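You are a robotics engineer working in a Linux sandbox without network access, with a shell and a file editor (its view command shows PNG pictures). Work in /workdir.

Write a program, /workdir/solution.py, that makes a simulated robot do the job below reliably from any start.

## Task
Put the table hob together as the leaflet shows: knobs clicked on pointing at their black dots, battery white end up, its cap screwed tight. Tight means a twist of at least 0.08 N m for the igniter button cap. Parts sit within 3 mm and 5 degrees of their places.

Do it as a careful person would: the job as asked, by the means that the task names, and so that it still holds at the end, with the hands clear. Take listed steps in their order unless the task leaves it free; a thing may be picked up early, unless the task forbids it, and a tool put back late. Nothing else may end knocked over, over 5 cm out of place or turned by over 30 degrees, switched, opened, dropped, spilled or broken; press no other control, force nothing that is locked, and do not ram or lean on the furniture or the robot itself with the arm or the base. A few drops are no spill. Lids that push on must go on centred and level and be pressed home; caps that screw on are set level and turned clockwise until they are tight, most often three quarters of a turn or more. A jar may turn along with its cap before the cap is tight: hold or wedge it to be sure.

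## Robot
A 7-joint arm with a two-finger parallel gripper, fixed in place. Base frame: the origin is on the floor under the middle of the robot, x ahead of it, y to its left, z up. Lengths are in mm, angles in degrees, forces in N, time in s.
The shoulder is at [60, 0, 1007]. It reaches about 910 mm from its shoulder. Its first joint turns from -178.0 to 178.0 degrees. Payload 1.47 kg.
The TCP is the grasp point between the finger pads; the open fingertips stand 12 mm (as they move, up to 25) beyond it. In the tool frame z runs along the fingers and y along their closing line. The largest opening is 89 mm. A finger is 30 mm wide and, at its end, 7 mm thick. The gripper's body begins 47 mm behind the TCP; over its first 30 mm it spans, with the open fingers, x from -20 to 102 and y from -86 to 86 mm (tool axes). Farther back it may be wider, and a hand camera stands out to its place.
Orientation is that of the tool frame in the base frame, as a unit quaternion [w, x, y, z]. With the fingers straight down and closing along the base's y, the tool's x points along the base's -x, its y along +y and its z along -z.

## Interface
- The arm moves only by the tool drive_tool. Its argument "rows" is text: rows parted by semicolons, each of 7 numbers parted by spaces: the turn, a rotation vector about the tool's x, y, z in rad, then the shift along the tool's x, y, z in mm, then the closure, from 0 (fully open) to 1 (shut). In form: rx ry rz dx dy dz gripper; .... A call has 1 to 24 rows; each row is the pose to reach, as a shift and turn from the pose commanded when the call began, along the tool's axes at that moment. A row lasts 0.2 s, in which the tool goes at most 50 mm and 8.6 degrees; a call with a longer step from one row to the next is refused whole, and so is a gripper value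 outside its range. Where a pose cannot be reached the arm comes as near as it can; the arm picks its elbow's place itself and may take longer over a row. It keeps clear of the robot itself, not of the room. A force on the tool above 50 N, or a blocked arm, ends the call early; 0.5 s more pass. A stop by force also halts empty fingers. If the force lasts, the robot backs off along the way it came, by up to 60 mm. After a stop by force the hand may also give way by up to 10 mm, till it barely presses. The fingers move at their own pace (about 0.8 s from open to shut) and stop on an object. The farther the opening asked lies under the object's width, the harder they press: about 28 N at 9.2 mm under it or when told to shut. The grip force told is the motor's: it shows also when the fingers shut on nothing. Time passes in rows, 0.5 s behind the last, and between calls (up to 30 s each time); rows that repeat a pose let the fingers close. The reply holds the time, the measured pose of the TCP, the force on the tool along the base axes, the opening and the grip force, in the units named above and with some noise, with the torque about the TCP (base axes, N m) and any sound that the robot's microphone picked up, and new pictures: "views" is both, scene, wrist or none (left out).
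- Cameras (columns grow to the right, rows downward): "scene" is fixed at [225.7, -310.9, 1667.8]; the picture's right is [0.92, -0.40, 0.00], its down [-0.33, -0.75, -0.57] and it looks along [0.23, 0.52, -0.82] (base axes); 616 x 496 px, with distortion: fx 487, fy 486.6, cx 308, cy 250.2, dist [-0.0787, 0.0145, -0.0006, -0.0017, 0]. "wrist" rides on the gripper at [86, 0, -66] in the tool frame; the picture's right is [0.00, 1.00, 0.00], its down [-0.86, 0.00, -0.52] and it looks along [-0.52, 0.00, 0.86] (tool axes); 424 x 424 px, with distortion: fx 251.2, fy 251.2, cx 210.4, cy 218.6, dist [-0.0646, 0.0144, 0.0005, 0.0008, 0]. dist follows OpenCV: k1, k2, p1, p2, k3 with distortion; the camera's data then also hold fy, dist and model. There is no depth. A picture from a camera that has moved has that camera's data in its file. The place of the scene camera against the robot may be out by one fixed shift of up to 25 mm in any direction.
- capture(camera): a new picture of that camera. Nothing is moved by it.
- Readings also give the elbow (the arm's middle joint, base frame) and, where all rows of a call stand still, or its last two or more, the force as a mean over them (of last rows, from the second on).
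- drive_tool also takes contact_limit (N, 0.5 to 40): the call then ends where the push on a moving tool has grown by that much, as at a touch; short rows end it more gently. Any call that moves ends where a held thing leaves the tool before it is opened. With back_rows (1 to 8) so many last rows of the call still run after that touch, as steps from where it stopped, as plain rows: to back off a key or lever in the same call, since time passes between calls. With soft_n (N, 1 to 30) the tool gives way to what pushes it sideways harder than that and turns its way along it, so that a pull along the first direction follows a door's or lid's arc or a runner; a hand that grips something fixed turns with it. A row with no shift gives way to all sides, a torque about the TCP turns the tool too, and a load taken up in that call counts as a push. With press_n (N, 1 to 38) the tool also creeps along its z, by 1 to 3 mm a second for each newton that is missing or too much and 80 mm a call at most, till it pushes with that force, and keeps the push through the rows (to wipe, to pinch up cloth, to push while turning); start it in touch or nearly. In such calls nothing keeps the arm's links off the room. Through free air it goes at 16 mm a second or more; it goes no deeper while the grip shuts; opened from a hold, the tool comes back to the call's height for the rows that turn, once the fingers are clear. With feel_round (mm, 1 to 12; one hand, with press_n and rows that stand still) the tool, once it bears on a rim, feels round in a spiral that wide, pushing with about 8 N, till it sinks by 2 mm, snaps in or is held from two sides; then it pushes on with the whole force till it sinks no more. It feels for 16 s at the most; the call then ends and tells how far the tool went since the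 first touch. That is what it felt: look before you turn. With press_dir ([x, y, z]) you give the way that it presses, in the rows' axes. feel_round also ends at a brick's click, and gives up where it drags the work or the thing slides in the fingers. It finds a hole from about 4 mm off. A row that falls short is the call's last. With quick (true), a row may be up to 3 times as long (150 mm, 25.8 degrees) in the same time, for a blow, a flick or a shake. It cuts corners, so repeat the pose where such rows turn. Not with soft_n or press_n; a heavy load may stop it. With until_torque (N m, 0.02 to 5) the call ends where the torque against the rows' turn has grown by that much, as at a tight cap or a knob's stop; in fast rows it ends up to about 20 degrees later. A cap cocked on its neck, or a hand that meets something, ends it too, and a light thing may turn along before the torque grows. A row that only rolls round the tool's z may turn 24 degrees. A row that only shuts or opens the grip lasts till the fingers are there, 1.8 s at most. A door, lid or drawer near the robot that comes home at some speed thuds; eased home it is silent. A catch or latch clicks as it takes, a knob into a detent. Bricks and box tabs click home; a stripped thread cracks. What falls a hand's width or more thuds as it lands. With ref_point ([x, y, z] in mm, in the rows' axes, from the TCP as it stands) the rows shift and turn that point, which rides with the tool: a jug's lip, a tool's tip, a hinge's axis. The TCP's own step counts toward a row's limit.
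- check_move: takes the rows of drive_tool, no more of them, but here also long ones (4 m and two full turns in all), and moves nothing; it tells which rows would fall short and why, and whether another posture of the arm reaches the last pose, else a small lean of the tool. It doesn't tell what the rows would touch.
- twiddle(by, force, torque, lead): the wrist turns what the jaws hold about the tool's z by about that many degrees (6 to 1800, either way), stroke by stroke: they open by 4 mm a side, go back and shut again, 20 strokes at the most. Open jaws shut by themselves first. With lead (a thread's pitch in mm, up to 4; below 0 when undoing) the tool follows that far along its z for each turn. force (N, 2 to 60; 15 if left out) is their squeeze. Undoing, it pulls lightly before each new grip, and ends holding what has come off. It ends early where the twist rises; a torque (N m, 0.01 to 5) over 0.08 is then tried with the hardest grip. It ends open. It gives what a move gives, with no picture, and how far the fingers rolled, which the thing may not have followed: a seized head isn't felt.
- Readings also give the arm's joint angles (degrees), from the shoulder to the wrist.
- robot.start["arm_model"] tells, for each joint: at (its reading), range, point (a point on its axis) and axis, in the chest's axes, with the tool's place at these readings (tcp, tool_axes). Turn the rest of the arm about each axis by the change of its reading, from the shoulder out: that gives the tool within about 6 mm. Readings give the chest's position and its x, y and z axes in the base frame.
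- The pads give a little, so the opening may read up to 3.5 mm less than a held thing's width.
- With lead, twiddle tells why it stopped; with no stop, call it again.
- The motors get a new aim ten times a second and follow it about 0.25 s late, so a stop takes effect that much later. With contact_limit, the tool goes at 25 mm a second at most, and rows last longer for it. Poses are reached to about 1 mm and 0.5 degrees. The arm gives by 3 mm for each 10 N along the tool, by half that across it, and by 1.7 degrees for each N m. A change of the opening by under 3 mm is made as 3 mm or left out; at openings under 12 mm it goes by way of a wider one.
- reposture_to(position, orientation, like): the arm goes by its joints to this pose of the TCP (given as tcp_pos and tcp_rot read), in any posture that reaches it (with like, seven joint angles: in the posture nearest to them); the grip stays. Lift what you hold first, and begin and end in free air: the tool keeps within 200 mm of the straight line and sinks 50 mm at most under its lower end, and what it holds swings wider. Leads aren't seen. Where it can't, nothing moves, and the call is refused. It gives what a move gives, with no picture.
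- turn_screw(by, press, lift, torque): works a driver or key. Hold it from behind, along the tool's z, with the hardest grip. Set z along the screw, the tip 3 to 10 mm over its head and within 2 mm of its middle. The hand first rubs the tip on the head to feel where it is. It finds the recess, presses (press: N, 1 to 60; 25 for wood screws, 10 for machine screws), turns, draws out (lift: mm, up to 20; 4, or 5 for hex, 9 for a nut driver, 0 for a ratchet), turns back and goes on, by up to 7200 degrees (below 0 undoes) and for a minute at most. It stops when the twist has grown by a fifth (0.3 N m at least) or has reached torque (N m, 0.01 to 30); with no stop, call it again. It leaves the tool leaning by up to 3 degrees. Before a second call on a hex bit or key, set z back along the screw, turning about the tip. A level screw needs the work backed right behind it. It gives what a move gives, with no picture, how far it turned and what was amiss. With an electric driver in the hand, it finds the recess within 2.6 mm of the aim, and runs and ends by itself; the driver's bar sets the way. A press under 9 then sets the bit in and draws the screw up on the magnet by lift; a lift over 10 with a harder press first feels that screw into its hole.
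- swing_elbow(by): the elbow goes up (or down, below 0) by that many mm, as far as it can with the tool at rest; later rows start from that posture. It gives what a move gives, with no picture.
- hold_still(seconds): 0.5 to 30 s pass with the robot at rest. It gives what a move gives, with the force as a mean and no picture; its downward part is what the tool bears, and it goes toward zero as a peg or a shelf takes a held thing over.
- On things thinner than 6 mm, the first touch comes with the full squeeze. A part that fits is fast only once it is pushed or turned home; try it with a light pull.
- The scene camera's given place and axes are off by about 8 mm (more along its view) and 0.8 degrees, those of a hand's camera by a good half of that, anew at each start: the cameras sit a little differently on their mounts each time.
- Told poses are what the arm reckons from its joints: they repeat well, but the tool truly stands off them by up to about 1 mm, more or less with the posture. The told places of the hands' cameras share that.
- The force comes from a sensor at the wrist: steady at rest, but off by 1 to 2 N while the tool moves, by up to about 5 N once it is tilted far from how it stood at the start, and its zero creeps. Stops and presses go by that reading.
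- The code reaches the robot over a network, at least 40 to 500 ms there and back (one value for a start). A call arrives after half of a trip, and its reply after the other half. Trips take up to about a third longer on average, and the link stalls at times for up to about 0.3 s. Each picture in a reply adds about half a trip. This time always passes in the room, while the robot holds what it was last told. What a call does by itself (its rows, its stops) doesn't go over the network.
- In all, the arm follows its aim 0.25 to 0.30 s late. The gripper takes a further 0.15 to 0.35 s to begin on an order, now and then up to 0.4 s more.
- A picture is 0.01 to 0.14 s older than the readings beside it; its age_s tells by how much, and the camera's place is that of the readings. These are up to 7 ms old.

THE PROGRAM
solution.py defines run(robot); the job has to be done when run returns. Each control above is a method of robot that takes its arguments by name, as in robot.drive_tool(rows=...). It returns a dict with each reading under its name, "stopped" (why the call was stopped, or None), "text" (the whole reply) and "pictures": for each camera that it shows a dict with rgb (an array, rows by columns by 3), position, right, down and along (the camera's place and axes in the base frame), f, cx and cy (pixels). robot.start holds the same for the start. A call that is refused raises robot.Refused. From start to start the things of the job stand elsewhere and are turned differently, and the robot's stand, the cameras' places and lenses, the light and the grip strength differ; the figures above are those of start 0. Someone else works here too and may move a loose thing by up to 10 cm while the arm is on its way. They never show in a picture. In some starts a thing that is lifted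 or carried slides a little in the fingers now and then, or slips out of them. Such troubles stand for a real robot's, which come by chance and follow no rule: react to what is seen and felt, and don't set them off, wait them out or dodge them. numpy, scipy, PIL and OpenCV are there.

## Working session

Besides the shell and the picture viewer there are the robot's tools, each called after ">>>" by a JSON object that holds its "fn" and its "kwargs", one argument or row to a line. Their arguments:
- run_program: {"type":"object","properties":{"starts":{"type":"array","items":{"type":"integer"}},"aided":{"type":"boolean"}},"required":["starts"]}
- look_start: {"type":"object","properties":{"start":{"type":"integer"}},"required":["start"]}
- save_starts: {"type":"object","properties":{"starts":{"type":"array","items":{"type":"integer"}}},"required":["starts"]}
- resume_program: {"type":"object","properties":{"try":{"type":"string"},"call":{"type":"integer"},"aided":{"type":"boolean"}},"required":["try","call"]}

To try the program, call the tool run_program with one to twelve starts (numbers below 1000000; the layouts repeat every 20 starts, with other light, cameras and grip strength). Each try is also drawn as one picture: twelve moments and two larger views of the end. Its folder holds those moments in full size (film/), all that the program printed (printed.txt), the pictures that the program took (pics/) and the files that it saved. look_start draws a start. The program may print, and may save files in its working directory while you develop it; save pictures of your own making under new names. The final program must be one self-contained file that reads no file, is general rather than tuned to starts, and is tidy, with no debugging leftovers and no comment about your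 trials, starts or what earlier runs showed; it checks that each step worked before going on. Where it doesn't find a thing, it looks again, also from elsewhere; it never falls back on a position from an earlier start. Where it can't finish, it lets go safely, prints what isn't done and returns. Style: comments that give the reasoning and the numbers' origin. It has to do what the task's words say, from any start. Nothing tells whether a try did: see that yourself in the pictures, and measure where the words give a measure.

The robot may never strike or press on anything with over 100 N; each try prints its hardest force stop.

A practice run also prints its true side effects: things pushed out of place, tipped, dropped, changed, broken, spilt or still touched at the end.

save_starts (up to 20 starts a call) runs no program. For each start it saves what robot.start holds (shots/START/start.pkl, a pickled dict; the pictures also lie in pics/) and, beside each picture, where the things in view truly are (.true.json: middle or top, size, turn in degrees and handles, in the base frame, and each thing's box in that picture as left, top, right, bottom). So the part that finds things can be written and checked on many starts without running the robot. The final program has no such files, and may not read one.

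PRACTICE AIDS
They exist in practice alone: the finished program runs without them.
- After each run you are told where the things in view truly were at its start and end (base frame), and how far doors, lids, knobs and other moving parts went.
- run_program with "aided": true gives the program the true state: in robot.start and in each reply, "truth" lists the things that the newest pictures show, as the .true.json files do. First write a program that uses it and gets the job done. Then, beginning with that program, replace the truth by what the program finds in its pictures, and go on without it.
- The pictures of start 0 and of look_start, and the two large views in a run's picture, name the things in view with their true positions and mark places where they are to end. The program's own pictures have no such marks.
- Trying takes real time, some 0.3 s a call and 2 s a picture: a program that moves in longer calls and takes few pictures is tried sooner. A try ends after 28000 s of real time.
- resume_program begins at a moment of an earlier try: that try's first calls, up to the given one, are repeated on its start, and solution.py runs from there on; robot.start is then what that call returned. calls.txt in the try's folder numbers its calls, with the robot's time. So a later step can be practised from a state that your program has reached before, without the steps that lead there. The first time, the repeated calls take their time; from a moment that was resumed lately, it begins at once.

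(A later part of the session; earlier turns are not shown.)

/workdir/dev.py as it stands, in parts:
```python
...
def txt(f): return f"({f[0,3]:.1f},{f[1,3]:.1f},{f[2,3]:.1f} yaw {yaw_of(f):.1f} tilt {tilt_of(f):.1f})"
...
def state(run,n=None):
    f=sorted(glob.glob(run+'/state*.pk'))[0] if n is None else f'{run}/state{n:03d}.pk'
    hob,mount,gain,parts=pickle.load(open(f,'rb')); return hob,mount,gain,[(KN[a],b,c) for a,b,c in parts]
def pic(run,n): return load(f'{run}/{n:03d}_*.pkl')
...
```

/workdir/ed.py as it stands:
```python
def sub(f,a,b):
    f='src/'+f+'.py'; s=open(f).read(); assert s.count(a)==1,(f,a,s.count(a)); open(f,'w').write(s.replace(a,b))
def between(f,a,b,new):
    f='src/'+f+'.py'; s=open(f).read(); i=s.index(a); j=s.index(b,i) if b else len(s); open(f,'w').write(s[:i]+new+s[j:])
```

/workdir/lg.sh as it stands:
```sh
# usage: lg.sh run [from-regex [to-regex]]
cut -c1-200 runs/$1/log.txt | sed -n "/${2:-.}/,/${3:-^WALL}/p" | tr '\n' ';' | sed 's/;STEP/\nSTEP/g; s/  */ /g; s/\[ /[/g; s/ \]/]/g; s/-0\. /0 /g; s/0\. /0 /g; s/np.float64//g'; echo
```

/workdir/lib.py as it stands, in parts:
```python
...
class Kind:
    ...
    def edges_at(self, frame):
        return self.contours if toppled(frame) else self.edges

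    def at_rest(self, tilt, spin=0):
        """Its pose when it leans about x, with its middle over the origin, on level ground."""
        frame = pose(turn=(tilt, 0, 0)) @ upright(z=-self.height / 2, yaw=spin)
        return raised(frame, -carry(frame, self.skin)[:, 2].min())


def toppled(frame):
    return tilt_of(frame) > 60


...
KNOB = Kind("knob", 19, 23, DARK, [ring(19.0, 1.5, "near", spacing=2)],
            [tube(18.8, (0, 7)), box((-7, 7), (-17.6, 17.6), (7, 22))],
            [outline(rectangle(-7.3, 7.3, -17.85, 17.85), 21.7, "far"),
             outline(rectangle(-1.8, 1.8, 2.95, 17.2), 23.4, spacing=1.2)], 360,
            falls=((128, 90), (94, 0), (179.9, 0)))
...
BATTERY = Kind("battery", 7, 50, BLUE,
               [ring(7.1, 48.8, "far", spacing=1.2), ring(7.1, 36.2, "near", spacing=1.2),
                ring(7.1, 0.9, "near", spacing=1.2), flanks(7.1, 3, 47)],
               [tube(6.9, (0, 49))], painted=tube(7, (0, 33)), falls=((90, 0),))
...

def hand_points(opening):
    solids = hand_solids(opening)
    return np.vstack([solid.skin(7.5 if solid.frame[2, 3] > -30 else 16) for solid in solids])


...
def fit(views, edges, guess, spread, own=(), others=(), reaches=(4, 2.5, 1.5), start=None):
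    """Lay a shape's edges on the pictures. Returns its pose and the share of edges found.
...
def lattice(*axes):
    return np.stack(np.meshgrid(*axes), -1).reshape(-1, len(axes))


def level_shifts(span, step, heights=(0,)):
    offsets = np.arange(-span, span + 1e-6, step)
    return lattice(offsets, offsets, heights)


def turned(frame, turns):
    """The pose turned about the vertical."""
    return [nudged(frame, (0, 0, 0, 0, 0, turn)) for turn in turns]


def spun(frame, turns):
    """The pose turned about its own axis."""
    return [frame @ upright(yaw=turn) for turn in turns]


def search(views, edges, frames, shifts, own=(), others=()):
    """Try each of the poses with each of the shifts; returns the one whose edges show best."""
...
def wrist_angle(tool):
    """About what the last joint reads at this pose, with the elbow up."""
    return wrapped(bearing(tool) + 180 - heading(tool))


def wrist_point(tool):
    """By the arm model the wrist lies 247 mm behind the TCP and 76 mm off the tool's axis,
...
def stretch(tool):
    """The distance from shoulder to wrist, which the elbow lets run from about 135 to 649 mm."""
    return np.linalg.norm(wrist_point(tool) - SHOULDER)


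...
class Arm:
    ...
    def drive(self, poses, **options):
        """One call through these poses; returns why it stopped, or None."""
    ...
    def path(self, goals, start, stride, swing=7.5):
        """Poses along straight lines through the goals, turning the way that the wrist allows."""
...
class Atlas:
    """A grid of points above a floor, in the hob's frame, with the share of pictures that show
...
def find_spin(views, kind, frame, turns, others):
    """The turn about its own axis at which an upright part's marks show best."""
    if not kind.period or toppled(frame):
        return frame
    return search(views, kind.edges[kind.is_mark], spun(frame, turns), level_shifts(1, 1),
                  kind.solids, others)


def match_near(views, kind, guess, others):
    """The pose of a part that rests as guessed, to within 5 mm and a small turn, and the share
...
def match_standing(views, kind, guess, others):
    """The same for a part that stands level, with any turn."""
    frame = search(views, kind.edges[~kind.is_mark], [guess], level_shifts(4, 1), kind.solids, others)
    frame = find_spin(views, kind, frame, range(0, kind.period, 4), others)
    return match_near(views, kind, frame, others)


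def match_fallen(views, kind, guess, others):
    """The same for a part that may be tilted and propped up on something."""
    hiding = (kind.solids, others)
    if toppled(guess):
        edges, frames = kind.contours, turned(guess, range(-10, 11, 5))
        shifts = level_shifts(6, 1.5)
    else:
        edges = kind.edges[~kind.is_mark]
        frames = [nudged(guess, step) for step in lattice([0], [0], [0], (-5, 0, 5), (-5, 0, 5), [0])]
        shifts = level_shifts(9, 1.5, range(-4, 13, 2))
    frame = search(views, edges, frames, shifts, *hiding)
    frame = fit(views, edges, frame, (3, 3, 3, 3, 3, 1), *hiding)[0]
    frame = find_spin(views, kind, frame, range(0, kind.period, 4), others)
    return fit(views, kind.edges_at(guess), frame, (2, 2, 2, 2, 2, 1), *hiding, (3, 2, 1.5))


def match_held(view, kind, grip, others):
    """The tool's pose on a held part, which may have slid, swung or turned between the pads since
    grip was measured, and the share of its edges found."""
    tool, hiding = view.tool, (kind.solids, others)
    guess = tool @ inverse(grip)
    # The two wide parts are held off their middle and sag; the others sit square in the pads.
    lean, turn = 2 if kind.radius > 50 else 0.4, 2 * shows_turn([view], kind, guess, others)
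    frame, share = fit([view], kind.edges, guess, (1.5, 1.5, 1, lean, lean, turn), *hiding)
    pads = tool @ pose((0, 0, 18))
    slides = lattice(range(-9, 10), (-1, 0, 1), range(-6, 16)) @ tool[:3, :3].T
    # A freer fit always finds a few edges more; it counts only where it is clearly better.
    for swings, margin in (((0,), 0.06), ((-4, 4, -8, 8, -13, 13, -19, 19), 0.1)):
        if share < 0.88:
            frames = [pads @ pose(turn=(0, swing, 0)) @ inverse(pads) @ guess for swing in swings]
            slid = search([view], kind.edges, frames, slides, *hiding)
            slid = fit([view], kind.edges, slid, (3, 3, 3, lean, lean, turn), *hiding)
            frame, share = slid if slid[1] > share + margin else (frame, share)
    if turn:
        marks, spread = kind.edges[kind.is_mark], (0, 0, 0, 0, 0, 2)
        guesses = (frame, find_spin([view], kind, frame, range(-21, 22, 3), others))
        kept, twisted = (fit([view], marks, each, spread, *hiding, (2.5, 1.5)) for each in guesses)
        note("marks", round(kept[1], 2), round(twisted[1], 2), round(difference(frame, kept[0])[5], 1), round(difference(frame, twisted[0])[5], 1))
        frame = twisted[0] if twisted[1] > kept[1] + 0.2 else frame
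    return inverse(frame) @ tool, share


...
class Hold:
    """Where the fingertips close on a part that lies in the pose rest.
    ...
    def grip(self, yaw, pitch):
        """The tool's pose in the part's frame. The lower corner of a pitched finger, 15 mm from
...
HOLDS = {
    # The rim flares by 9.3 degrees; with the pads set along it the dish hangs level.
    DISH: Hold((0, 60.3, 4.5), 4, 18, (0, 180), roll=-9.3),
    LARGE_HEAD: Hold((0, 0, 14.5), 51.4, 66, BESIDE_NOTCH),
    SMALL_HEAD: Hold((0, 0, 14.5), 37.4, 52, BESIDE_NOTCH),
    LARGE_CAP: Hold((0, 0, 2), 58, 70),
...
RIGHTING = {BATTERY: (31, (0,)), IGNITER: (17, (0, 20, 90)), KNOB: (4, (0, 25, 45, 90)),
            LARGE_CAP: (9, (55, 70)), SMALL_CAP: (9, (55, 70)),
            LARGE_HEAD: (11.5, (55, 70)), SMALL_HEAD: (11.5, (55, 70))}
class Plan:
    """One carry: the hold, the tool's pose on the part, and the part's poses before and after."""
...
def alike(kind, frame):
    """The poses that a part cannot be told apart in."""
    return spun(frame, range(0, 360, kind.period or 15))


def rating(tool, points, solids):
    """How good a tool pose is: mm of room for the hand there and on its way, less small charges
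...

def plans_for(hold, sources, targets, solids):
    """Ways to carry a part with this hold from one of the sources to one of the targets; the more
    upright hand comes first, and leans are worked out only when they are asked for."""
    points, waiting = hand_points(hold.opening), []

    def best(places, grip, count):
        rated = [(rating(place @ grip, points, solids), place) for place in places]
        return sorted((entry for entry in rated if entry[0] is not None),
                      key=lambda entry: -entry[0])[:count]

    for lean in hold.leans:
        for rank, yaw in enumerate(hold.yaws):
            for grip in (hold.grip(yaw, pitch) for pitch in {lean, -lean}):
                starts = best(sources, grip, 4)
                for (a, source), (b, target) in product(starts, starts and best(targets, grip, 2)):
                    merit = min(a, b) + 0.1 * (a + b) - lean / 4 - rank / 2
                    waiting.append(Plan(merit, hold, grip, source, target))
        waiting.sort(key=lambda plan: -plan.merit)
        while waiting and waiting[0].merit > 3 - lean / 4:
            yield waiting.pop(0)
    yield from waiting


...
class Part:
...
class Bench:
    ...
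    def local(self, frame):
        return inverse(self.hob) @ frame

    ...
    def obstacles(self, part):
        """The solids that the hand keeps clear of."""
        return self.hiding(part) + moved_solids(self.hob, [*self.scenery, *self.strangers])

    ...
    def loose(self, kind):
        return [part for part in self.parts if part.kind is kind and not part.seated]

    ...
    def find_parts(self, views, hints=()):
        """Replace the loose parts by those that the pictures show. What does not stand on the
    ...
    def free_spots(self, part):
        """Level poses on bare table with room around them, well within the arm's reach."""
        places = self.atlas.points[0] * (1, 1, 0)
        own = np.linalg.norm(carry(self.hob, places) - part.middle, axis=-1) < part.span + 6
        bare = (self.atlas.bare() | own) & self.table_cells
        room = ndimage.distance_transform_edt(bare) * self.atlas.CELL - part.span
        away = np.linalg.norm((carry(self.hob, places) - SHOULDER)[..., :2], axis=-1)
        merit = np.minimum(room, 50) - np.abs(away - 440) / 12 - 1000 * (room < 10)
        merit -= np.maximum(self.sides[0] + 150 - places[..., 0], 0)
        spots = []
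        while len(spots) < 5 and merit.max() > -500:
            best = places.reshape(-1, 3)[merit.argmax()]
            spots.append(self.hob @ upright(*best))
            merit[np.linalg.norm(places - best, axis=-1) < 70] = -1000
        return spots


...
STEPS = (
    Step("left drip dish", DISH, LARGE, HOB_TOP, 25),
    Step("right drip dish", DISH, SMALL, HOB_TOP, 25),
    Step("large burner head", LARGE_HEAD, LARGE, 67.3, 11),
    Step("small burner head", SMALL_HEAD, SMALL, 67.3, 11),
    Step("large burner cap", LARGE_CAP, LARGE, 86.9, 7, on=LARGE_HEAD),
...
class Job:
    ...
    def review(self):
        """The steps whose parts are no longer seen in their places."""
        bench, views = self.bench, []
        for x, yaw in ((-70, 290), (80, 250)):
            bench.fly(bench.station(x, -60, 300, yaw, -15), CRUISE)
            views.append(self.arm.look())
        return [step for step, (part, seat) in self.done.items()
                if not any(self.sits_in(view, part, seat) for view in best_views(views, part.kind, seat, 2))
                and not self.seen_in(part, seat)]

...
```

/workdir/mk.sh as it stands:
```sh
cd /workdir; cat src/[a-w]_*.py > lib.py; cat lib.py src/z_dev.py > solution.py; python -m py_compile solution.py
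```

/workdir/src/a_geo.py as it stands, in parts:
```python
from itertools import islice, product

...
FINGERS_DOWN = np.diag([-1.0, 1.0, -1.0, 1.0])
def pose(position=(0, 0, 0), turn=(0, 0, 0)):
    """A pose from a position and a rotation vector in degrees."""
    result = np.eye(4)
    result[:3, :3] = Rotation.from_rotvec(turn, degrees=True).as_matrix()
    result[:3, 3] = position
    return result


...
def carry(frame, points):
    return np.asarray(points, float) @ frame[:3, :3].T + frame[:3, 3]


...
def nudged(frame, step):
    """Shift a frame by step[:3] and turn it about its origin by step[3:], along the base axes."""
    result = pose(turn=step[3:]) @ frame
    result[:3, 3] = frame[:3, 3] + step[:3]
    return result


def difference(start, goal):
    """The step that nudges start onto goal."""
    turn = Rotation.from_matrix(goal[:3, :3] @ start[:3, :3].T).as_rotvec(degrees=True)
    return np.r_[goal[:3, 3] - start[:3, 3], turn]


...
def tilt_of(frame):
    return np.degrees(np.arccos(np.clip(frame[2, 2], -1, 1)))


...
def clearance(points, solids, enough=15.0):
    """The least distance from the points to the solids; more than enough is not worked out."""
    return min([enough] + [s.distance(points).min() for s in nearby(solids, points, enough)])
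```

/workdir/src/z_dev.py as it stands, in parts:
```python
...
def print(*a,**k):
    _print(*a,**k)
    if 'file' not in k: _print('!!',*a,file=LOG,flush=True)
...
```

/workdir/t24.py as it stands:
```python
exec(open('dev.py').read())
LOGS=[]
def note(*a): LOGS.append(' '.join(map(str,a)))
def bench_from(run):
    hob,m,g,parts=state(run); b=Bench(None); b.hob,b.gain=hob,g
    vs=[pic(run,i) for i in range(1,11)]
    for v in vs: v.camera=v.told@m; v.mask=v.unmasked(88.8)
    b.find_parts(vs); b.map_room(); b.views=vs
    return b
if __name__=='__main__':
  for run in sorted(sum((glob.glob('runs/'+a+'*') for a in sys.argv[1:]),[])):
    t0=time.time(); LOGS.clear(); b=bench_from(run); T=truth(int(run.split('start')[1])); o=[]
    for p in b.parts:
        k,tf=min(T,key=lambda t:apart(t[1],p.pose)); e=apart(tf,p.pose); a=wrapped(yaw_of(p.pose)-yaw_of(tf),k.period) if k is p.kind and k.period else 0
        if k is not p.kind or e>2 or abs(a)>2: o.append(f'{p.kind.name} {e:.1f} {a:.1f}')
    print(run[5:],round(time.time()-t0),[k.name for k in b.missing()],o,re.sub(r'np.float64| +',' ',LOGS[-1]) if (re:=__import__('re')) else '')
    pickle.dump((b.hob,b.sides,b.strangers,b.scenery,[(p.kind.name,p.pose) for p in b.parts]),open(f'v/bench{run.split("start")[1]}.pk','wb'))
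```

>>> {"fn": "run_program", "kwargs": {
  "starts": [5,7,9,11,15]
}}

```text
start 5: the program ran to its end; ended at 877 s after 435 calls; force stops 0; side effects: none; picture: runs/020_start5/film.png
truly, at the start (base frame, mm): drip dish middle [405.0, 425.0, 747.0], turned 180.0 degrees; large burner head middle [317.0, 301.0, 753.0], turned 90.0 degrees; large burner cap middle [361.0, 200.0, 747.0], turned 164.0 degrees; pan support middle [583.0, 453.0, 767.0], turned -43.0 degrees; drip dish middle [361.0, -135.0, 747.0], turned -172.0 degrees; small burner head middle [386.0, 0.0, 753.0], turned -67.0 degrees; small burner cap middle [369.0, 113.0, 747.0], turned -25.0 degrees; pan support middle [572.0, -154.0, 767.0], turned -178.0 degrees; battery middle [312.0, 135.0, 765.0], turned 10.0 degrees; hob knob middle [292.0, 396.0, 752.0], turned -168.0 degrees; hob knob middle [298.0, -1.0, 752.0], turned 133.0 degrees; igniter button cap middle [289.0, 63.0, 756.0], turned 162.0 degrees; table hob middle [555.0, 150.0, 784.0], turned -90.0 degrees
truly, at the end (base frame, mm): drip dish middle [581.0, 240.0, 809.0], turned 135.0 degrees; large burner head middle [581.0, 240.0, 820.0], turned -90.0 degrees; large burner cap middle [581.0, 240.0, 833.0], turned 164.0 degrees; pan support middle [581.0, 241.0, 829.0], turned 0.0 degrees; drip dish middle [581.0, 60.0, 809.0], turned -126.0 degrees; small burner head middle [581.0, 60.0, 820.0], turned -90.0 degrees; small burner cap middle [581.0, 60.0, 833.0], turned -55.0 degrees; pan support middle [580.0, 60.0, 829.0], turned -90.0 degrees; battery middle [372.0, 134.0, 747.0], turned -63.0 degrees; hob knob middle [475.0, 112.0, 816.0], turned -90.0 degrees; hob knob middle [475.0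, 188.0, 816.0], turned -90.0 degrees; igniter button cap middle [289.0, 63.0, 756.0], turned 162.0 degrees; table hob middle [555.0, 150.0, 784.0], turned -90.0 degrees
battery: it slipped out
battery: the hand cannot take it as it lies
battery: the hand cannot take it as it lies
battery: the hand cannot take it as it lies
battery: the hand cannot take it as it lies
battery: the hand cannot take it as it lies
battery: the hand cannot take it as it lies
battery: the hand cannot take it as it lies
battery: the hand cannot take it as it lies
battery: the hand cannot take it as it lies
Not done: battery, igniter button cap

start 7: the program ran to its end; ended at 683 s after 402 calls; force stops 0; side effects: none; picture: runs/020_start7/film.png
truly, at the start (base frame, mm): drip dish middle [455.0, 422.0, 747.0], turned 173.0 degrees; large burner head middle [325.0, 270.0, 753.0], turned -56.0 degrees; large burner cap middle [378.0, 172.0, 747.0], turned 178.0 degrees; pan support middle [681.0, 451.0, 767.0], turned -151.0 degrees; drip dish middle [426.0, -126.0, 747.0], turned -91.0 degrees; small burner head middle [393.0, -8.0, 753.0], turned 96.0 degrees; small burner cap middle [363.0, 73.0, 747.0], turned 34.0 degrees; pan support middle [612.0, -132.0, 767.0], turned -99.0 degrees; battery middle [289.0, 117.0, 765.0], turned -75.0 degrees; hob knob middle [342.0, 481.0, 752.0], turned 162.0 degrees; hob knob middle [306.0, -67.0, 752.0], turned 26.0 degrees; igniter button cap middle [288.0, 17.0, 756.0], turned 146.0 degrees
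truly, at the end (base frame, mm): drip dish middle [580.0, 240.0, 809.0], turned 129.0 degrees; large burner head middle [580.0, 239.0, 820.0], turned -90.0 degrees; large burner cap middle [580.0, 239.0, 833.0], turned 178.0 degrees; pan support middle [581.0, 240.0, 829.0], turned -180.0 degrees; drip dish middle [580.0, 59.0, 809.0], turned -62.0 degrees; small burner head middle [580.0, 60.0, 820.0], turned -90.0 degrees; small burner cap middle [580.0, 61.0, 833.0], turned 34.0 degrees; pan support middle [580.0, 59.0, 829.0], turned 0.0 degrees; battery middle [289.0, 117.0, 765.0], turned -75.0 degrees; hob knob middle [342.0, 481.0, 752.0], turned 162.0 degrees; hob knob middle [475.0, 188.0, 816.0], turned -90.0 degrees; igniter button cap middle [288.0, 17.0, 756.0], turned 146.0 degrees; table hob middle [555.0, 150.0, 784.0], turned -90.0 degrees
right knob: the hand cannot take it as it lies
right knob: the hand cannot take it as it lies
right knob: the hand cannot take it as it lies
right knob: the hand cannot take it as it lies
right knob: the hand cannot take it as it lies
right knob: the hand cannot take it as it lies
right knob: the hand cannot take it as it lies
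right knob: the hand cannot take it as it lies
right knob: the hand cannot take it as it lies
right knob: the hand cannot take it as it lies
Not done: right knob, battery, igniter button cap

start 9: the program ran to its end; ended at 823 s after 471 calls; force stops 0; side effects: none; picture: runs/020_start9/film.png
truly, at the start (base frame, mm): drip dish middle [535.0, 436.0, 747.0], turned -178.0 degrees; large burner head middle [463.0, 296.0, 753.0], turned -3.0 degrees; large burner cap middle [442.0, 191.0, 747.0], turned -172.0 degrees; pan support middle [713.0, 440.0, 767.0], turned -95.0 degrees; drip dish middle [550.0, -132.0, 747.0], turned -89.0 degrees; small burner head middle [397.0, -131.0, 753.0], turned -179.0 degrees; small burner cap middle [442.0, 105.0, 747.0], turned 162.0 degrees; pan support middle [715.0, -146.0, 767.0], turned -82.0 degrees; battery middle [387.0, 256.0, 765.0], turned 92.0 degrees; hob knob middle [402.0, 490.0, 752.0], turned -14.0 degrees; hob knob middle [412.0, -62.0, 752.0], turned -107.0 degrees; igniter button cap middle [451.0, 3.0, 756.0], turned 39.0 degrees; tap knob middle [435.0, -260.0, 755.0], turned 180.0 degrees; red index cap middle [520.0, -280.0, 748.0], turned 180.0 degrees; tap knob middle [620.0, -275.0, 755.0], turned 180.0 degrees
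truly, at the end (base frame, mm): drip dish middle [681.0, 239.0, 809.0], turned -163.0 degrees; large burner head middle [681.0, 240.0, 820.0], turned -91.0 degrees; large burner cap middle [681.0, 240.0, 833.0], turned 23.0 degrees; pan support middle [682.0, 238.0, 829.0], turned -90.0 degrees; drip dish middle [681.0, 59.0, 809.0], turned -58.0 degrees; pan support middle [681.0, 60.0, 829.0], turned 0.0 degrees; hob knob middle [575.0, 112.0, 816.0], turned -90.0 degrees; hob knob middle [575.0, 188.0, 816.0], turned -90.0 degrees; igniter button cap middle [575.0, 12.0, 821.0], turned 53.0 degrees; table hob middle [655.0, 150.0, 784.0], turned -90.0 degrees; leaflet middle [918.0, 222.0, 873.0], turned -92.0 degrees
truly, parts that move: light switch rocker turns from -7 (shut) to 7 (open) degrees: -7 at the start, -7 to -7 on the way, -7 at the end
large burner cap: it slipped out
right knob: the arm fell short on its way
igniter button cap: the arm fell short on its way
igniter button cap: the arm fell short on its way
igniter button cap: the arm fell short on its way
Not done: battery

start 11: the program ran to its end; ended at 752 s after 424 calls; force stops 0; side effects: none; picture: runs/020_start11/film.png
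truly, at the start (base frame, mm): drip dish middle [356.0, 414.0, 747.0], turned 97.0 degrees; large burner head middle [355.0, 212.0, 753.0], turned -2.0 degrees; large burner cap middle [371.0, 123.0, 747.0], turned -177.0 degrees; pan support middle [601.0, 417.0, 767.0], turned -123.0 degrees; drip dish middle [402.0, -170.0, 747.0], turned 180.0 degrees; small burner head middle [377.0, -46.0, 753.0], turned -69.0 degrees; small burner cap middle [337.0, 37.0, 747.0], turned -168.0 degrees; pan support middle [579.0, -202.0, 767.0], turned -104.0 degrees; battery middle [313.0, 132.0, 765.0], turned 118.0 degrees; hob knob middle [302.0, 297.0, 752.0], turned -60.0 degrees; hob knob middle [293.0, -184.0, 752.0], turned 93.0 degrees; igniter button cap middle [299.0, -82.0, 756.0], turned -32.0 degrees; table hob middle [555.0, 100.0, 784.0], turned -90.0 degrees
truly, at the end (base frame, mm): drip dish middle [581.0, 190.0, 809.0], turned 67.0 degrees; large burner head middle [580.0, 189.0, 820.0], turned -90.0 degrees; large burner cap middle [580.0, 189.0, 833.0], turned 168.0 degrees; pan support middle [581.0, 189.0, 829.0], turned -90.0 degrees; drip dish middle [581.0, 10.0, 809.0], turned -150.0 degrees; small burner head middle [581.0, 10.0, 820.0], turned -91.0 degrees; small burner cap middle [581.0, 10.0, 833.0], turned 177.0 degrees; pan support middle [581.0, 10.0, 829.0], turned 0.0 degrees; hob knob middle [475.0, 138.0, 816.0], turned -90.0 degrees; hob knob middle [475.0, 62.0, 816.0], turned -90.0 degrees; igniter button cap middle [475.0, -38.0, 821.0], turned -17.0 degrees; table hob middle [555.0, 100.0, 784.0], turned -90.0 degrees
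igniter button cap: the arm fell short on its way
igniter button cap: the arm fell short on its way
igniter button cap: it is not where it was seen
igniter button cap: the arm fell short on its way
igniter button cap: the arm fell short on its way
Not done: battery

start 15: the program ran to its end; ended at 595 s after 346 calls; force stops 0; side effects: none; picture: runs/020_start15/film.png
truly, at the start (base frame, mm): drip dish middle [409.0, 473.0, 747.0], turned 178.0 degrees; large burner head middle [373.0, 338.0, 753.0], turned -115.0 degrees; large burner cap middle [380.0, 234.0, 747.0], turned -160.0 degrees; pan support middle [591.0, 491.0, 767.0], turned 41.0 degrees; drip dish middle [463.0, -92.0, 747.0], turned 147.0 degrees; small burner head middle [287.0, 110.0, 753.0], turned 180.0 degrees; small burner cap middle [364.0, 103.0, 747.0], turned -162.0 degrees; pan support middle [685.0, -101.0, 767.0], turned -85.0 degrees; battery middle [324.0, 175.0, 765.0], turned 93.0 degrees; hob knob middle [307.0, 360.0, 752.0], turned -92.0 degrees; hob knob middle [333.0, 21.0, 752.0], turned -98.0 degrees; igniter button cap middle [337.0, -90.0, 756.0], turned -162.0 degrees; table hob middle [555.0, 200.0, 784.0], turned -90.0 degrees; leaflet middle [830.0, 232.0, 873.0], turned -90.0 degrees
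truly, at the end (base frame, mm): drip dish middle [580.0, 290.0, 809.0], turned 149.0 degrees; large burner head middle [580.0, 289.0, 820.0], turned -91.0 degrees; large burner cap middle [580.0, 290.0, 833.0], turned -160.0 degrees; pan support middle [580.0, 290.0, 829.0], turned 0.0 degrees; drip dish middle [581.0, 109.0, 809.0], turned 148.0 degrees; small burner head middle [580.0, 109.0, 820.0], turned -90.0 degrees; small burner cap middle [580.0, 109.0, 833.0], turned -162.0 degrees; pan support middle [580.0, 109.0, 829.0], turned 0.0 degrees; hob knob middle [475.0, 238.0, 817.0], turned -90.0 degrees; hob knob middle [475.0, 162.0, 816.0], turned -90.0 degrees; igniter button cap middle [475.0, 62.0, 821.0], turned -132.0 degrees; table hob middle [555.0, 200.0, 784.0], turned -90.0 degrees
right pan support: the fingers closed to 0 mm, not on the part
right pan support: it slipped out
Not done: battery
```

```bash
cd /workdir; sh lg.sh 020_start5 "STEP battery 0" "STEP battery 2" | cut -c1-2500; echo; sh lg.sh 020_start7 "STEP right knob 0" "STEP right knob 1" | cut -c1-1500; echo; sh lg.sh 020_start9 "STEP right knob 0" | cut -c1-1500
```

```text
STEP battery 0 416.2;plan 7.4 [(-2, 0, 213), (2, 0, 347)] 0 0;[44] look [-0.2 -0.1 0.] 0.98 60 89;gripped 14.1 0 0;carry 127;SLIP at [397.5, 70.5, 878.4] 434.9;!! battery: it slipped out
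STEP battery 1 434.9;fallen battery 1.39 0.96 [28. -206. 6.] 88;PARTS 53 hob [555.3 150.1 739.6] -90.0 mount [0.7 2.3 -7. -0.1 0.1 0.1] sides ((-387.0), (540.0)) strangers 3 missing []; [('igniter', 87, -266, 0, 0), ('battery', 28, -206, 6, 88)];!! battery: the hand cannot take it as it lies
STEP battery 2 486.5;

STEP right knob 0 345.0;!! right knob: the hand cannot take it as it lies
STEP right knob 1 345.0;

STEP right knob 0 395.9;plan 3.9 [(159, 16, 458), (-44, 16, 501)] 0 0;!! right knob: the arm fell short on its way
STEP right knob 1 402.6;PARTS 60 hob [656.6 148.7 740.3] -90.1 mount [-0.2 1.1 8.3 0.3 0 -0.2] sides ((-387.0), (540.0)) strangers 6 missing []; [('knob', -339, -253, 0, 0), ('igniter', 147, -204, 0, 0), ('battery', -106, -268, 0, 0)];plan 3.5 [(160, 16, 458), (67, 16, 397)] 0 0;[61] look [-1.7 1. 0.7] 0.84 60 89;gripped 13.9 90 16;carry 92;lower 0.5 [0.5, 0.5, 0.2] True
STEP right knob 2 466.4;PARTS 70 hob [656.6 148.7 740.3] -90.1 mount [-0.2 1.1 8.3 0.3 0 -0.2] sides ((-387.0), (540.0)) strangers 6 missing []; [('igniter', 147, -204, 0, 0), ('knob', 321, -191, 0, 0), ('battery', -105, -269, 0, 0)];plan 11.4 [(-113, 0, 365), (12, 0, 459)] 0 0;[71] look [-0.5 0.3 0.2] 0.91 60 89;gripped 13.9 -90 0;carry 112;[72] marks 0.94 0.94 -0.0 -0.0;held [0.4 -0.5 0.4 0 0.2 -0.1] 0.98;hob [-0.2 -0.1] 0.98;lower 9.3 [0.0, 0.4, -0.3] True;lower -0.6 [0.3, 0.3, -0.2] True;push 22 [0.2, 0.3, 1.0];HEARD snap 530.7;push 30 [-1.9, 1.3, 1.2];[73] hob [-0.3 -0.3] 0.98;confirm [0.3 0.2] 0.91 3
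STEP battery 0 534.9;plan 7.4 [(-7, 0, 341), (1, 0, 446)] 0 0;[74] look [-0.6 0.6 0.] 0.87 60 89;gripped 13.9 0 0;carry 127;[75] held [0.4 -0.6 0.5 0.1 -0.1 -0.] 0.98;hob [-0.2 -0.4] 0.97;lower -3.1 [0.6, 0.0, -0.2] False;[76] hob [-0.1 -0.6] 0.73;confirm [0.4 0.] 1.0 0
STEP igniter button cap 0 562.1;plan 12.0 [(15, 0, 317), (1, 0, 448)] 0 0;[77] look [-0.1 0.3 0.] 0.89 60 89;gripped 29.6 0 0;carry 123;[78] held [-0.4 0.3 0.1 0 0 -0.] 0.88;hob [-0.1 -0.5] 0.86;lower 0.5 [0.5, 1.0, -0.1] True;stroke 270 -1.2 0.02 29.6 False;!! igniter button cap: the arm fell short on its way
STEP igniter button cap 1 605.0;fallen igniter button cap 1.3 0.95 [138. -80 70.] 0;PARTS 87 hob [656.6 148.7 740.3] -90.1 mount [-0.2 1.1 8.3 0.3 0 -0.2] sides ((-387.0), (540.0)) strangers 6 missing []; [('igniter', 138, -80, 70, 0)];stroke 270 -0.6 0.02 29.6 False;!! igniter button cap: the arm fell short on its way
STEP igniter button cap 2 667.7;fallen igniter button cap 1.28 0.93 [138. -80 68.] 0;PARTS 96 hob [656.6 148.7 740.3] -90.1 mount [-0.2 1.1 8.3 0.3 0 -0.2] sides ((-387.0), (540.0)) strangers 6 missing []; [('igniter', 138, -80, 68, 0)];stroke 270 -1.4 -0.02 29.6 False;!! igniter button cap: the arm fell short on its way
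STEP igniter button cap 3 735.5;fallen igniter button cap 1.33 0.98 [138. -80 67.] 0;PARTS 105 hob [656.6 148.7 740.3] -90.1 mount [-0.2 1.1 8.3 0.3 0 -0.2] sides ((-387.0), (540.0)) strangers 6 missing []; [('igniter', 138, -80, 67, 0)];stroke 270 -1.1 0.0 29.6 True;twist [0.12];twist [0.12];twist [0.15, 0.1];twist [0.19, 0.18, 0.13];[106] hob [-0.4 -0.2] 0.62;confirm [0.4 0.] 0.91 0
STEP review 0 0;[107] [108] hob [-0.1 0.] 1.0;confirm [1. 0.] 0.85 0;hob [-0.1 -0.1] 0.96;confirm [1. 0.] 0.87 0;hob [-0.1 0.] 1.0;confirm [0.7 2.1] 0.69 3;hob [-0.1 -0.1] 0.92;confirm [0.8 1.] 0.84 3;hob [-0.1 0.] 1.0;confirm [0.9 0.] 0.94 0;hob [-0.1 -0.1] 0.92;confirm [1.6 0.] 1.0 0;hob [-0.1 0.] 1.0;confirm [1. 0.] 0.95 3;hob [-0.1 -0.1] 0.92;confirm [0.3 0.2] 0.98 3;hob [-0.1 0.] 1.0;confirm [0.4 0.2] 0.95 3;hob [-0.1 -0.1] 0.92;confirm [0.3 0.6] 0.92 3;hob [-0.1 -0.1] 0.92;confirm [0.5 0.] 0.0 0;hob [-0.1 0.] 1.0;confirm [0.5 0.] 0.0 0;[109] hob [-0.2 -0.6] 0.97;confirm [0.7 0.] 0.0 0;[110] hob [0.4 -0.4] 0.96;confirm [0.2 0.] 0.0 0;hob [-0.1 -0.1] 0.92;confirm [0.4 0.] 1.0 0;!! Not done: battery;WALL 752 cpu 53 {'drive_tool': (341, 610), 'capture': (110, 66), 'reposture_to': (5, 9), 'check_move': (15, 8)} 14:56:58;
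```

```bash
cd /workdir; head -c 600 runs/020_start9/calls.txt; grep -n -E " (39[5-9]|40[0-2]|60[0-5])\.[0-9]" runs/020_start9/calls.txt | cut -c1-260 | head -20
```

```text
1 1.0 s drive_tool
2 6.4 s drive_tool
3 7.6 s drive_tool
4 7.7 s capture
5 10.8 s drive_tool
6 10.9 s capture
7 12.8 s drive_tool
8 12.8 s capture
9 15.1 s drive_tool
10 15.1 s capture
11 17.2 s drive_tool
12 17.2 s capture
13 20.6 s drive_tool
14 20.7 s capture
15 24.3 s drive_tool
16 24.4 s capture
17 26.4 s drive_tool
18 26.5 s capture
19 28.9 s drive_tool
20 29.0 s capture
21 31.0 s drive_tool
22 31.0 s capture
23 42.8 s drive_tool
24 45.8 s reposture_to
25 46.0 s check_move
26 47.0 s drive_tool
27 49.6 s drive_tool
28 51.4 s drive_tool
29 51.5 s capture
30 53.9 s drive_tool
31 54.7 s driv238:238 395.9 s drive_tool
239:239 395.9 s capture
240:240 396.2 s check_move
241:241 397.2 s drive_tool
242:242 402.6 s drive_tool
361:361 605.0 s drive_tool
```

```bash
cd /workdir; cat > t26.py <<'E'
exec(open('t24.py').read().split("if __name__")[0])
def bench_at(run,n):
    b=bench_from(run); hob,m,g,parts=state(run,n)
    vs=[pic(run,i) for i in range(n-8,n+1)]
    b.parts=[]
    for k,p,s in parts: q=Part(k,p); q.seated=s; b.parts.append(q)
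    b.atlas=Atlas(vs,g,hob,0,(-480,540),(-380,210)); b.views=vs
    return b
if __name__=='__main__':
  for run,kind in (('runs/020_start5',BATTERY),('runs/020_start7',KNOB)):
    n=int(sorted(glob.glob(run+'/state*'))[-1][-6:-3]); b=bench_at(run,n); part=b.loose(kind)[0]; sol=b.obstacles(part)
    print(txt(b.local(part.pose)),[b.local(s)[:2,3].round() for s in b.free_spots(part)])
    pickle.dump((b.hob,b.sides,b.strangers,b.scenery,[(p.kind.name,p.pose) for p in b.parts]),open(f'v/benchx{kind.name}.pk','wb'))
    if kind is KNOB:
        h=HOLDS[kind]; pts=hand_points(h.opening)
        for yaw in h.yaws:
            for p in (0,8,-8,16,-16,30,-30):
                tool=part.pose@h.grip(yaw,p); print(yaw,p,round(wrist_angle(tool)),round(stretch(tool)),round(clearance(carry(tool,pts),sol),1),round(clearance(wrist_point(tool)[None],sol,100)))
    else:
        _, tilt, spin = Rotation.from_matrix(part.pose[:3, :3]).as_euler("ZXZ", degrees=True)
        rest, (waist, tilts) = kind.at_rest(tilt, spin), RIGHTING[kind]
        x, y, z = carry(rest, (0, 0, waist)); print(tilt,spin,x,y,z)
        h = Hold((x, y, max(z - 9, 1.5)), 2 * kind.radius, 2 * kind.radius + 15, (90, 270),(0, 30, 40, 47, 54, 60), rest=rest); pts=hand_points(h.opening)
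        for yaw in h.yaws:
            for p in (0,30,-30,47,-47,60,-60):
                tool=part.pose@h.grip(yaw,p); print(yaw,p,round(wrist_angle(tool)),round(stretch(tool)),round(clearance(carry(tool,pts),sol),1),round(clearance(wrist_point(tool)[None],sol,100)))
E
python t26.py
```

```text
(27.6,-205.8,5.3 yaw -152.4 tilt 87.6) [array([255., -68.]), array([-189., -215.]), array([333., -95.]), array([-123., -188.]), array([ 513., -182.])]
87.61523384111757 0.6893784961808976 0.0 -5.994803572265823 8.183435248287516
90 0 -4 269 -4.6 100
90 30 -4 409 -31.0 100
90 -30 -4 163 0.1 100
90 47 -3 485 -30.4 100
90 -47 -4 162 0.0 100
90 60 -3 539 -30.9 99
90 -60 -4 161 -8.2 100
270 0 176 269 0.1 100
270 30 176 163 -2.2 100
270 -30 176 409 -5.6 100
270 47 176 162 -18.5 100
270 -47 177 485 -31.2 100
270 60 176 161 -24.6 100
270 -60 177 539 -30.8 99
(-331.5,-214.0,0.0 yaw -108.3 tilt 0.0) [array([-189., -215.]), array([267., -71.]), array([333., -95.]), array([-126., -182.]), array([ 507., -182.])]
270 0 168 482 -7.1 100
270 8 168 448 3.8 100
270 -8 168 518 -25.5 87
270 16 168 416 9.7 100
270 -16 168 555 -63.3 52
270 30 168 369 9.7 100
270 -30 168 619 -99.6 -11
90 0 -12 482 -56.5 100
90 8 -12 518 -71.1 87
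90 -8 -12 448 -47.2 100
90 16 -12 555 -83.4 52
90 -16 -12 416 -36.0 100
90 30 -12 619 -99.6 -11
90 -30 -12 369 -11.8 100
```

```bash
cd /workdir; diff src_017/d_arm.py src/d_arm.py; ls runs/020_start9 | head -30; sed -n 355,363p runs/020_start9/calls.txt;  grep -n -B3 -A12 "stroke" runs/017_start8/log.txt | head -30
```

```text
28,30c28,30
< def stretch(tool):
<     """The distance from shoulder to wrist. By the arm model the wrist lies 247 mm behind the TCP
<     and 76 mm off the tool's axis, and the elbow lets this run from about 135 to 649 mm."""
---
> def wrist_point(tool):
>     """By the arm model the wrist lies 247 mm behind the TCP and 76 mm off the tool's axis,
>     towards the shoulder."""
32,34c32,39
<     back = tool[:3, 3] - 247 * axis - SHOULDER
<     along = back @ axis
<     return np.hypot(along, np.linalg.norm(back - along * axis) - 76)
---
>     back = tool[:3, 3] - 247 * axis
>     aside = np.cross(axis, np.cross(SHOULDER - back, axis))
>     return back + 76 * aside / np.linalg.norm(aside)
> 
> 
> def stretch(tool):
>     """The distance from shoulder to wrist, which the elbow lets run from about 135 to 649 mm."""
>     return np.linalg.norm(wrist_point(tool) - SHOULDER)
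38c43
<     return 160 < stretch(tool) < 632 and abs(wrist_angle(tool)) < 162
---
>     return 160 < stretch(tool) < 636 and abs(wrist_angle(tool)) < 164
45c50
<         if stretch(tool) > 628:
---
>         if stretch(tool) > 636:
78,82c83,90
<         steps = [inverse(self.aim) @ frame for frame in poses]
<         return "; ".join(
<             " ".join(f"{value:.5f}" for value in
<                      (*Rotation.from_matrix(step[:3, :3]).as_rotvec(), *step[:3, 3], self.closure))
<             for step in steps)
---
>         """The poses as text. Rotation vectors are kept from jumping at half a turn."""
>         rows, turn = [], np.zeros(3)
>         for step in inverse(self.aim) @ poses:
>             short = Rotation.from_matrix(step[:3, :3]).as_rotvec()
>             long = short * (1 - 2 * np.pi / max(np.linalg.norm(short), 1e-9))
>             turn = min((short, long), key=lambda vector: np.linalg.norm(vector - turn))
>             rows.append(" ".join(f"{value:.5f}" for value in (*turn, *step[:3, 3], self.closure)))
>         return "; ".join(rows)
95c103
<     def path(self, goals, stride, start):
---
>     def path(self, goals, start, stride, swing=7.5):
110c118,119
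<             size = max(np.linalg.norm(lean[:3]) / stride, np.linalg.norm([turn, *lean[3:]]) / 8)
---
>             size = max(np.linalg.norm(lean[:3]) / stride,
>                        (abs(turn + lean[5]) ** 2 + lean[3:5] @ lean[3:5]) ** 0.5 / swing)
122c131
<         poses = self.path(goals, stride, self.aim)
---
>         poses = self.path(goals, self.aim, stride)
123a133,134
>             if first and np.abs(difference(self.aim, poses[first - 1])).max() > 1:
>                 return "the arm fell short on its way"
127a139,147
> 
>     def can_pass(self, goals):
>         """Does the robot say that it can follow the way through these goals?"""
>         try:
>             reply = self.robot.check_move(rows=self.rows(self.path(goals, self.aim, 400, 50)[:24]))
>         except self.robot.Refused:
>             return False
>         if "fall short" in reply["text"]: note("check", reply["text"][:150])
>         return "fall short" not in reply["text"]
001_find_hob.pkl
002_tour.pkl
003_tour.pkl
004_tour.pkl
005_tour.pkl
006_tour.pkl
007_tour.pkl
008_tour.pkl
009_tour.pkl
010_tour.pkl
011_pick.pkl
012_check_grip.pkl
013_finish.pkl
014_pick.pkl
015_check_grip.pkl
016_check_grip.pkl
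017_finish.pkl
018_pick.pkl
019_check_grip.pkl
020_finish.pkl
021_pick.pkl
022_check_grip.pkl
023_check_grip.pkl
024_finish.pkl
025_pick.pkl
026_tour.pkl
027_tour.pkl
028_tour.pkl
029_tour.pkl
030_tour.pkl
355 584.5 s drive_tool
356 585.9 s drive_tool
357 590.9 s drive_tool
358 592.3 s drive_tool
359 597.6 s drive_tool
360 599.6 s drive_tool
361 605.0 s drive_tool
362 606.0 s drive_tool
363 607.6 s drive_tool
122-[49] held [-0.2 -0.4  0.4  0.   0.   0. ] 0.94
123-hob [-0.4  0.1] 0.76
124-lower 0.6 [0.1, -0.7, 0.6] True
125:stroke 270 -1.8 0.01 29.5 False
126:stroke 270 -1.7 -0.02 29.5 False
127:stroke 270 -2.2 0.01 29.5 False
128:stroke 269 -1.7 -0.12 29.5 True
129-twist [0.12]
130-twist [0.25, 0.16, 0.07]
131-twist [0.23, 0.14, 0.09]
132-twist [0.24, 0.17, 0.14]
133-[50] hob [-0.   0.8] 0.65
134-confirm [0.1 0. ] 0.92 0
135-!! The hob is together.
136-WALL 430 cpu 11 {'drive_tool': (198, 377), 'capture': (50, 40)} 14:23:59
```

```bash
cd /workdir; python - <<'E'
exec(open('ed.py').read())
between('d_arm','        poses = self.path(goals, self.aim, stride)\n','    def can_pass','''        poses = self.path(goals, self.aim, stride)
        # A further call begins with the last pose of the one before, to make up what it lacked.
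        for first in range(0, max(len(poses) - 1, 1), 23):
            lack = np.linalg.norm(difference(self.aim, poses[first]).reshape(2, 3), axis=1)
            if first and (lack > (15, 5)).any():
                return "the arm fell short on its way"
            stopped = self.drive(poses[first:first + 24], **options)
            if stopped:
                return stopped
        return None

''')
sub('d_arm','abs(wrist_angle(tool)) < 164','abs(wrist_angle(tool)) < 170')
between('g_plan','def plans_for(',None,'''def plans_for(holds, sources, targets, solids):
    """Ways to carry a part with one of these holds from one of the sources to one of the targets,
    best first. A leaning hand is worked out only when the more upright ones do not serve."""
    waiting = []

    def best(places, hold, grip, count):
        rated = [(rating(place @ grip, hand_points(hold.opening), solids), place) for place in places]
        return sorted((entry for entry in rated if entry[0] is not None),
                      key=lambda entry: -entry[0])[:count]

    for lean in holds[0].leans:
        for hold, pitch in product(holds, {lean, -lean}):
            for rank, yaw in enumerate(hold.yaws):
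                grip = hold.grip(yaw, pitch)
                starts = best(sources, hold, grip, 4)
                for (a, source), (b, target) in product(starts, starts and best(targets, hold, grip, 2)):
                    merit = min(a, b) + 0.1 * (a + b) - lean / 4 - rank / 2
                    waiting.append(Plan(merit, hold, grip, source, target))
        waiting.sort(key=lambda plan: -plan.merit)
        while waiting and waiting[0].merit > 3 - lean / 4:
            yield waiting.pop(0)
    yield from waiting


def seating_plans(kind, frame, seat, solids):
    if not toppled(frame):
        yield from plans_for([HOLDS[kind]], alike(kind, frame), alike(kind, seat), solids)


def moving_plans(kind, frame, spots, solids):
    """Ways to bring an upright part that cannot go straight to its seat to one of the free spots.
    For that it may be taken from any side and with more lean; a knob then goes by its disc."""
    hold = Hold((0, 0, 1.5), 38, 50) if kind is KNOB else HOLDS[kind]
    holds = [Hold(hold.tips, hold.width, hold.opening, yaws, (0, 10, 20, 30, 40), hold.roll)
             for yaws in ([[yaw] for yaw in range(0, 360, 20)] if kind.period == 360 else [hold.yaws])]
    # Within 60 degrees of the spots' turn, which is the hob's, the wrist can take it on from there.
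    targets = [place for spot in spots for place in turned(spot, range(-60, 61, 30))]
    return plans_for(holds, alike(kind, frame), targets, solids)


def righting_plans(kind, frame, spots, solids):
    """Ways to set a toppled part on one of the free spots: upright if possible, else less tilted
    than it is, else only turned so that the leaning hand can get at it next time."""
    _, tilt, spin = Rotation.from_matrix(frame[:3, :3]).as_euler("ZXZ", degrees=True)
    rest, (waist, goals) = kind.at_rest(tilt, spin), RIGHTING[kind]
    sources = spun(frame, range(0, 360, 15) if tilt > 170 else [0])

    def hold_at(height, aside, width, yaws, leans):
        x, y, z = carry(rest, (0, 0, height))
        return Hold((x + aside, y, max(z - 9, 1.5)), width, width + 15, yaws, leans, rest=rest)

    def places(goal):
        return [place @ kind.at_rest(goal, spin)
                for spot in spots for place in turned(spot, range(0, 360, 20))]

    hold = hold_at(waist, 0, 2 * kind.radius, (90, 270), (0, 30, 40, 47, 54, 60))
    for goal in goals:
        if goal < tilt - 20:
            yield from plans_for([hold], sources, places(goal), solids)
    # A cylinder that has rolled against something is taken end to end, by the pads' edges.
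    holds = [hold_at(waist, 0, 2 * kind.radius, (90, 270), (0, 12, 24, 36))]
    if kind.painted and tilt < 100:
        holds += [hold_at(kind.height / 2, aside, kind.height, (0, 180), ()) for aside in (0, -10, 10)]
    targets = [place for place in places(tilt)
               if (rating(place @ hold.grip(90, 50), hand_points(hold.opening), solids) or 0) > 4]
    yield from plans_for(holds, sources, targets, solids)


def helping_plans(kind, frame, spots, solids):
    if not toppled(frame):
        return moving_plans(kind, frame, spots, solids)
    return righting_plans(kind, frame, spots, solids) if kind in RIGHTING else ()
''')
sub('b_model','def hand_points(opening):','@lru_cache(maxsize=64)\ndef hand_points(opening):')
sub('a_geo','from itertools','from functools import lru_cache\nfrom itertools')
between('f_parts','def match_fallen(','def match_held','''def match_fallen(views, kind, guess, others):
    """The same for a part that lies about as guessed, or is propped up on something."""
    hiding = (kind.solids, others)
    if toppled(guess):
        edges = kind.contours
        frame = search(views, edges, turned(guess, range(-10, 11, 5)), level_shifts(6, 1.5), *hiding)
        resting = match_near(views, kind, frame, others)
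    else:
        edges, resting = kind.edges[~kind.is_mark], match_standing(views, kind, guess, others)
        leans = [nudged(guess, (0, 0, 0, *lean, 0)) for lean in lattice((-5, 0, 5), (-5, 0, 5))]
        frame = search(views, edges, leans, level_shifts(9, 1.5, range(-4, 13, 2)), *hiding)
    frame = fit(views, edges, frame, (3, 3, 3, 3, 3, 1), *hiding)[0]
    frame = find_spin(views, kind, frame, range(0, kind.period, 4), others)
    propped = fit(views, kind.edges_at(guess), frame, (2, 2, 2, 2, 2, 1), *hiding, (3, 2, 1.5))
    # A freer fit always finds a few edges more; it counts only where it is clearly better.
    return propped if propped[1] > resting[1] + 0.1 or 5 < tilt_of(guess) < 60 else resting


''')
sub('f_parts','''    # A freer fit always finds a few edges more; it counts only where it is clearly better.
    for swings''','''    for swings''')
sub('h_bench','''        merit = np.minimum(room, 50) - np.abs(away - 440) / 12 - 1000 * (room < 10)
        merit -= np.maximum(self.sides[0] + 150 - places[..., 0], 0)
''','''        merit = np.minimum(room, 50) - np.abs(away - 440) / 12 - way / 30
        merit[(room < 10) | (np.abs(places[..., 0]) > 360)] = -1000
        merit -= np.maximum(self.sides[0] + 150 - places[..., 0], 0)
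''')
sub('h_bench','''        own = np.linalg.norm(carry(self.hob, places) - part.middle, axis=-1) < part.span + 6
        bare = (self.atlas.bare() | own) & self.table_cells
''','''        way = np.linalg.norm(carry(self.hob, places) - part.middle, axis=-1)
        bare = (self.atlas.bare() | (way < part.span + 6)) & self.table_cells
''')
sub('i_job','''        """The steps whose parts are no longer seen in their places."""''','''        """The steps whose parts are no longer seen in their places. The battery is shut in."""''')
sub('i_job','''        return [step for step, (part, seat) in self.done.items()
                if not any(''','''        return [step for step, (part, seat) in self.done.items() if part.kind is not BATTERY
                and not any(''')
E
sh mk.sh
cat > t27.py <<'E'
exec(open('t26.py').read().split("if __name__=='__main__':\n  for run,kind")[0])
def show(b,plan):
    s,e=plan.source@plan.grip,plan.target@plan.grip
    return f"m{plan.merit:.1f} w{plan.hold.width} "+str([(round(wrist_angle(t)), round(tilt_of(t @ FINGERS_DOWN)), round(stretch(t))) for t in (s,e)])+' -> '+txt(b.local(plan.target))
if __name__=='__main__':
  for run,kind in (('runs/020_start5',BATTERY),('runs/020_start7',KNOB)):
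    n=int(sorted(glob.glob(run+'/state*'))[-1][-6:-3]); b=bench_at(run,n); LOGS.clear(); t0=time.time(); b.find_parts(b.views); print(LOGS,time.time()-t0); part=b.loose(kind)[0]
    print(txt(b.local(part.pose)),[b.local(s)[:2,3].round() for s in b.free_spots(part)])
    for i in range(3):
        t0=time.time(); sol=b.obstacles(part); plan=next(seating_plans(kind,part.pose,b.hob@[s for s in STEPS if s.kind is kind][-1].seat,sol),None)
        if plan: print('seat',show(b,plan)); break
        plan=next(iter(helping_plans(kind,part.pose,b.free_spots(part),sol)),None)
        if not plan: print('NONE'); break
        print(show(b,plan),round(time.time()-t0,1)); part.pose=plan.target
E
python t27.py
```

```text
['fallen battery 1.37 0.94 [  28. -206.    7.] 90'] 9.928778171539307
(27.6,-205.8,6.9 yaw -153.0 tilt 90.0) [array([-165., -188.]), array([ -93., -188.]), array([ -18., -188.]), array([255., -68.]), array([-225., -227.])]
NONE
[] 1.8653481006622314
(-331.5,-214.0,0.0 yaw -108.3 tilt 0.0) [array([-201., -230.]), array([-150., -182.]), array([-234., -167.]), array([ -78., -185.]), array([  -6., -185.])]
seat m5.2 w14.6 [(168, 16, 416), (15, 16, 436)] -> (38.0,-80.0,65.0 yaw -0.0 tilt 0.0)
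```

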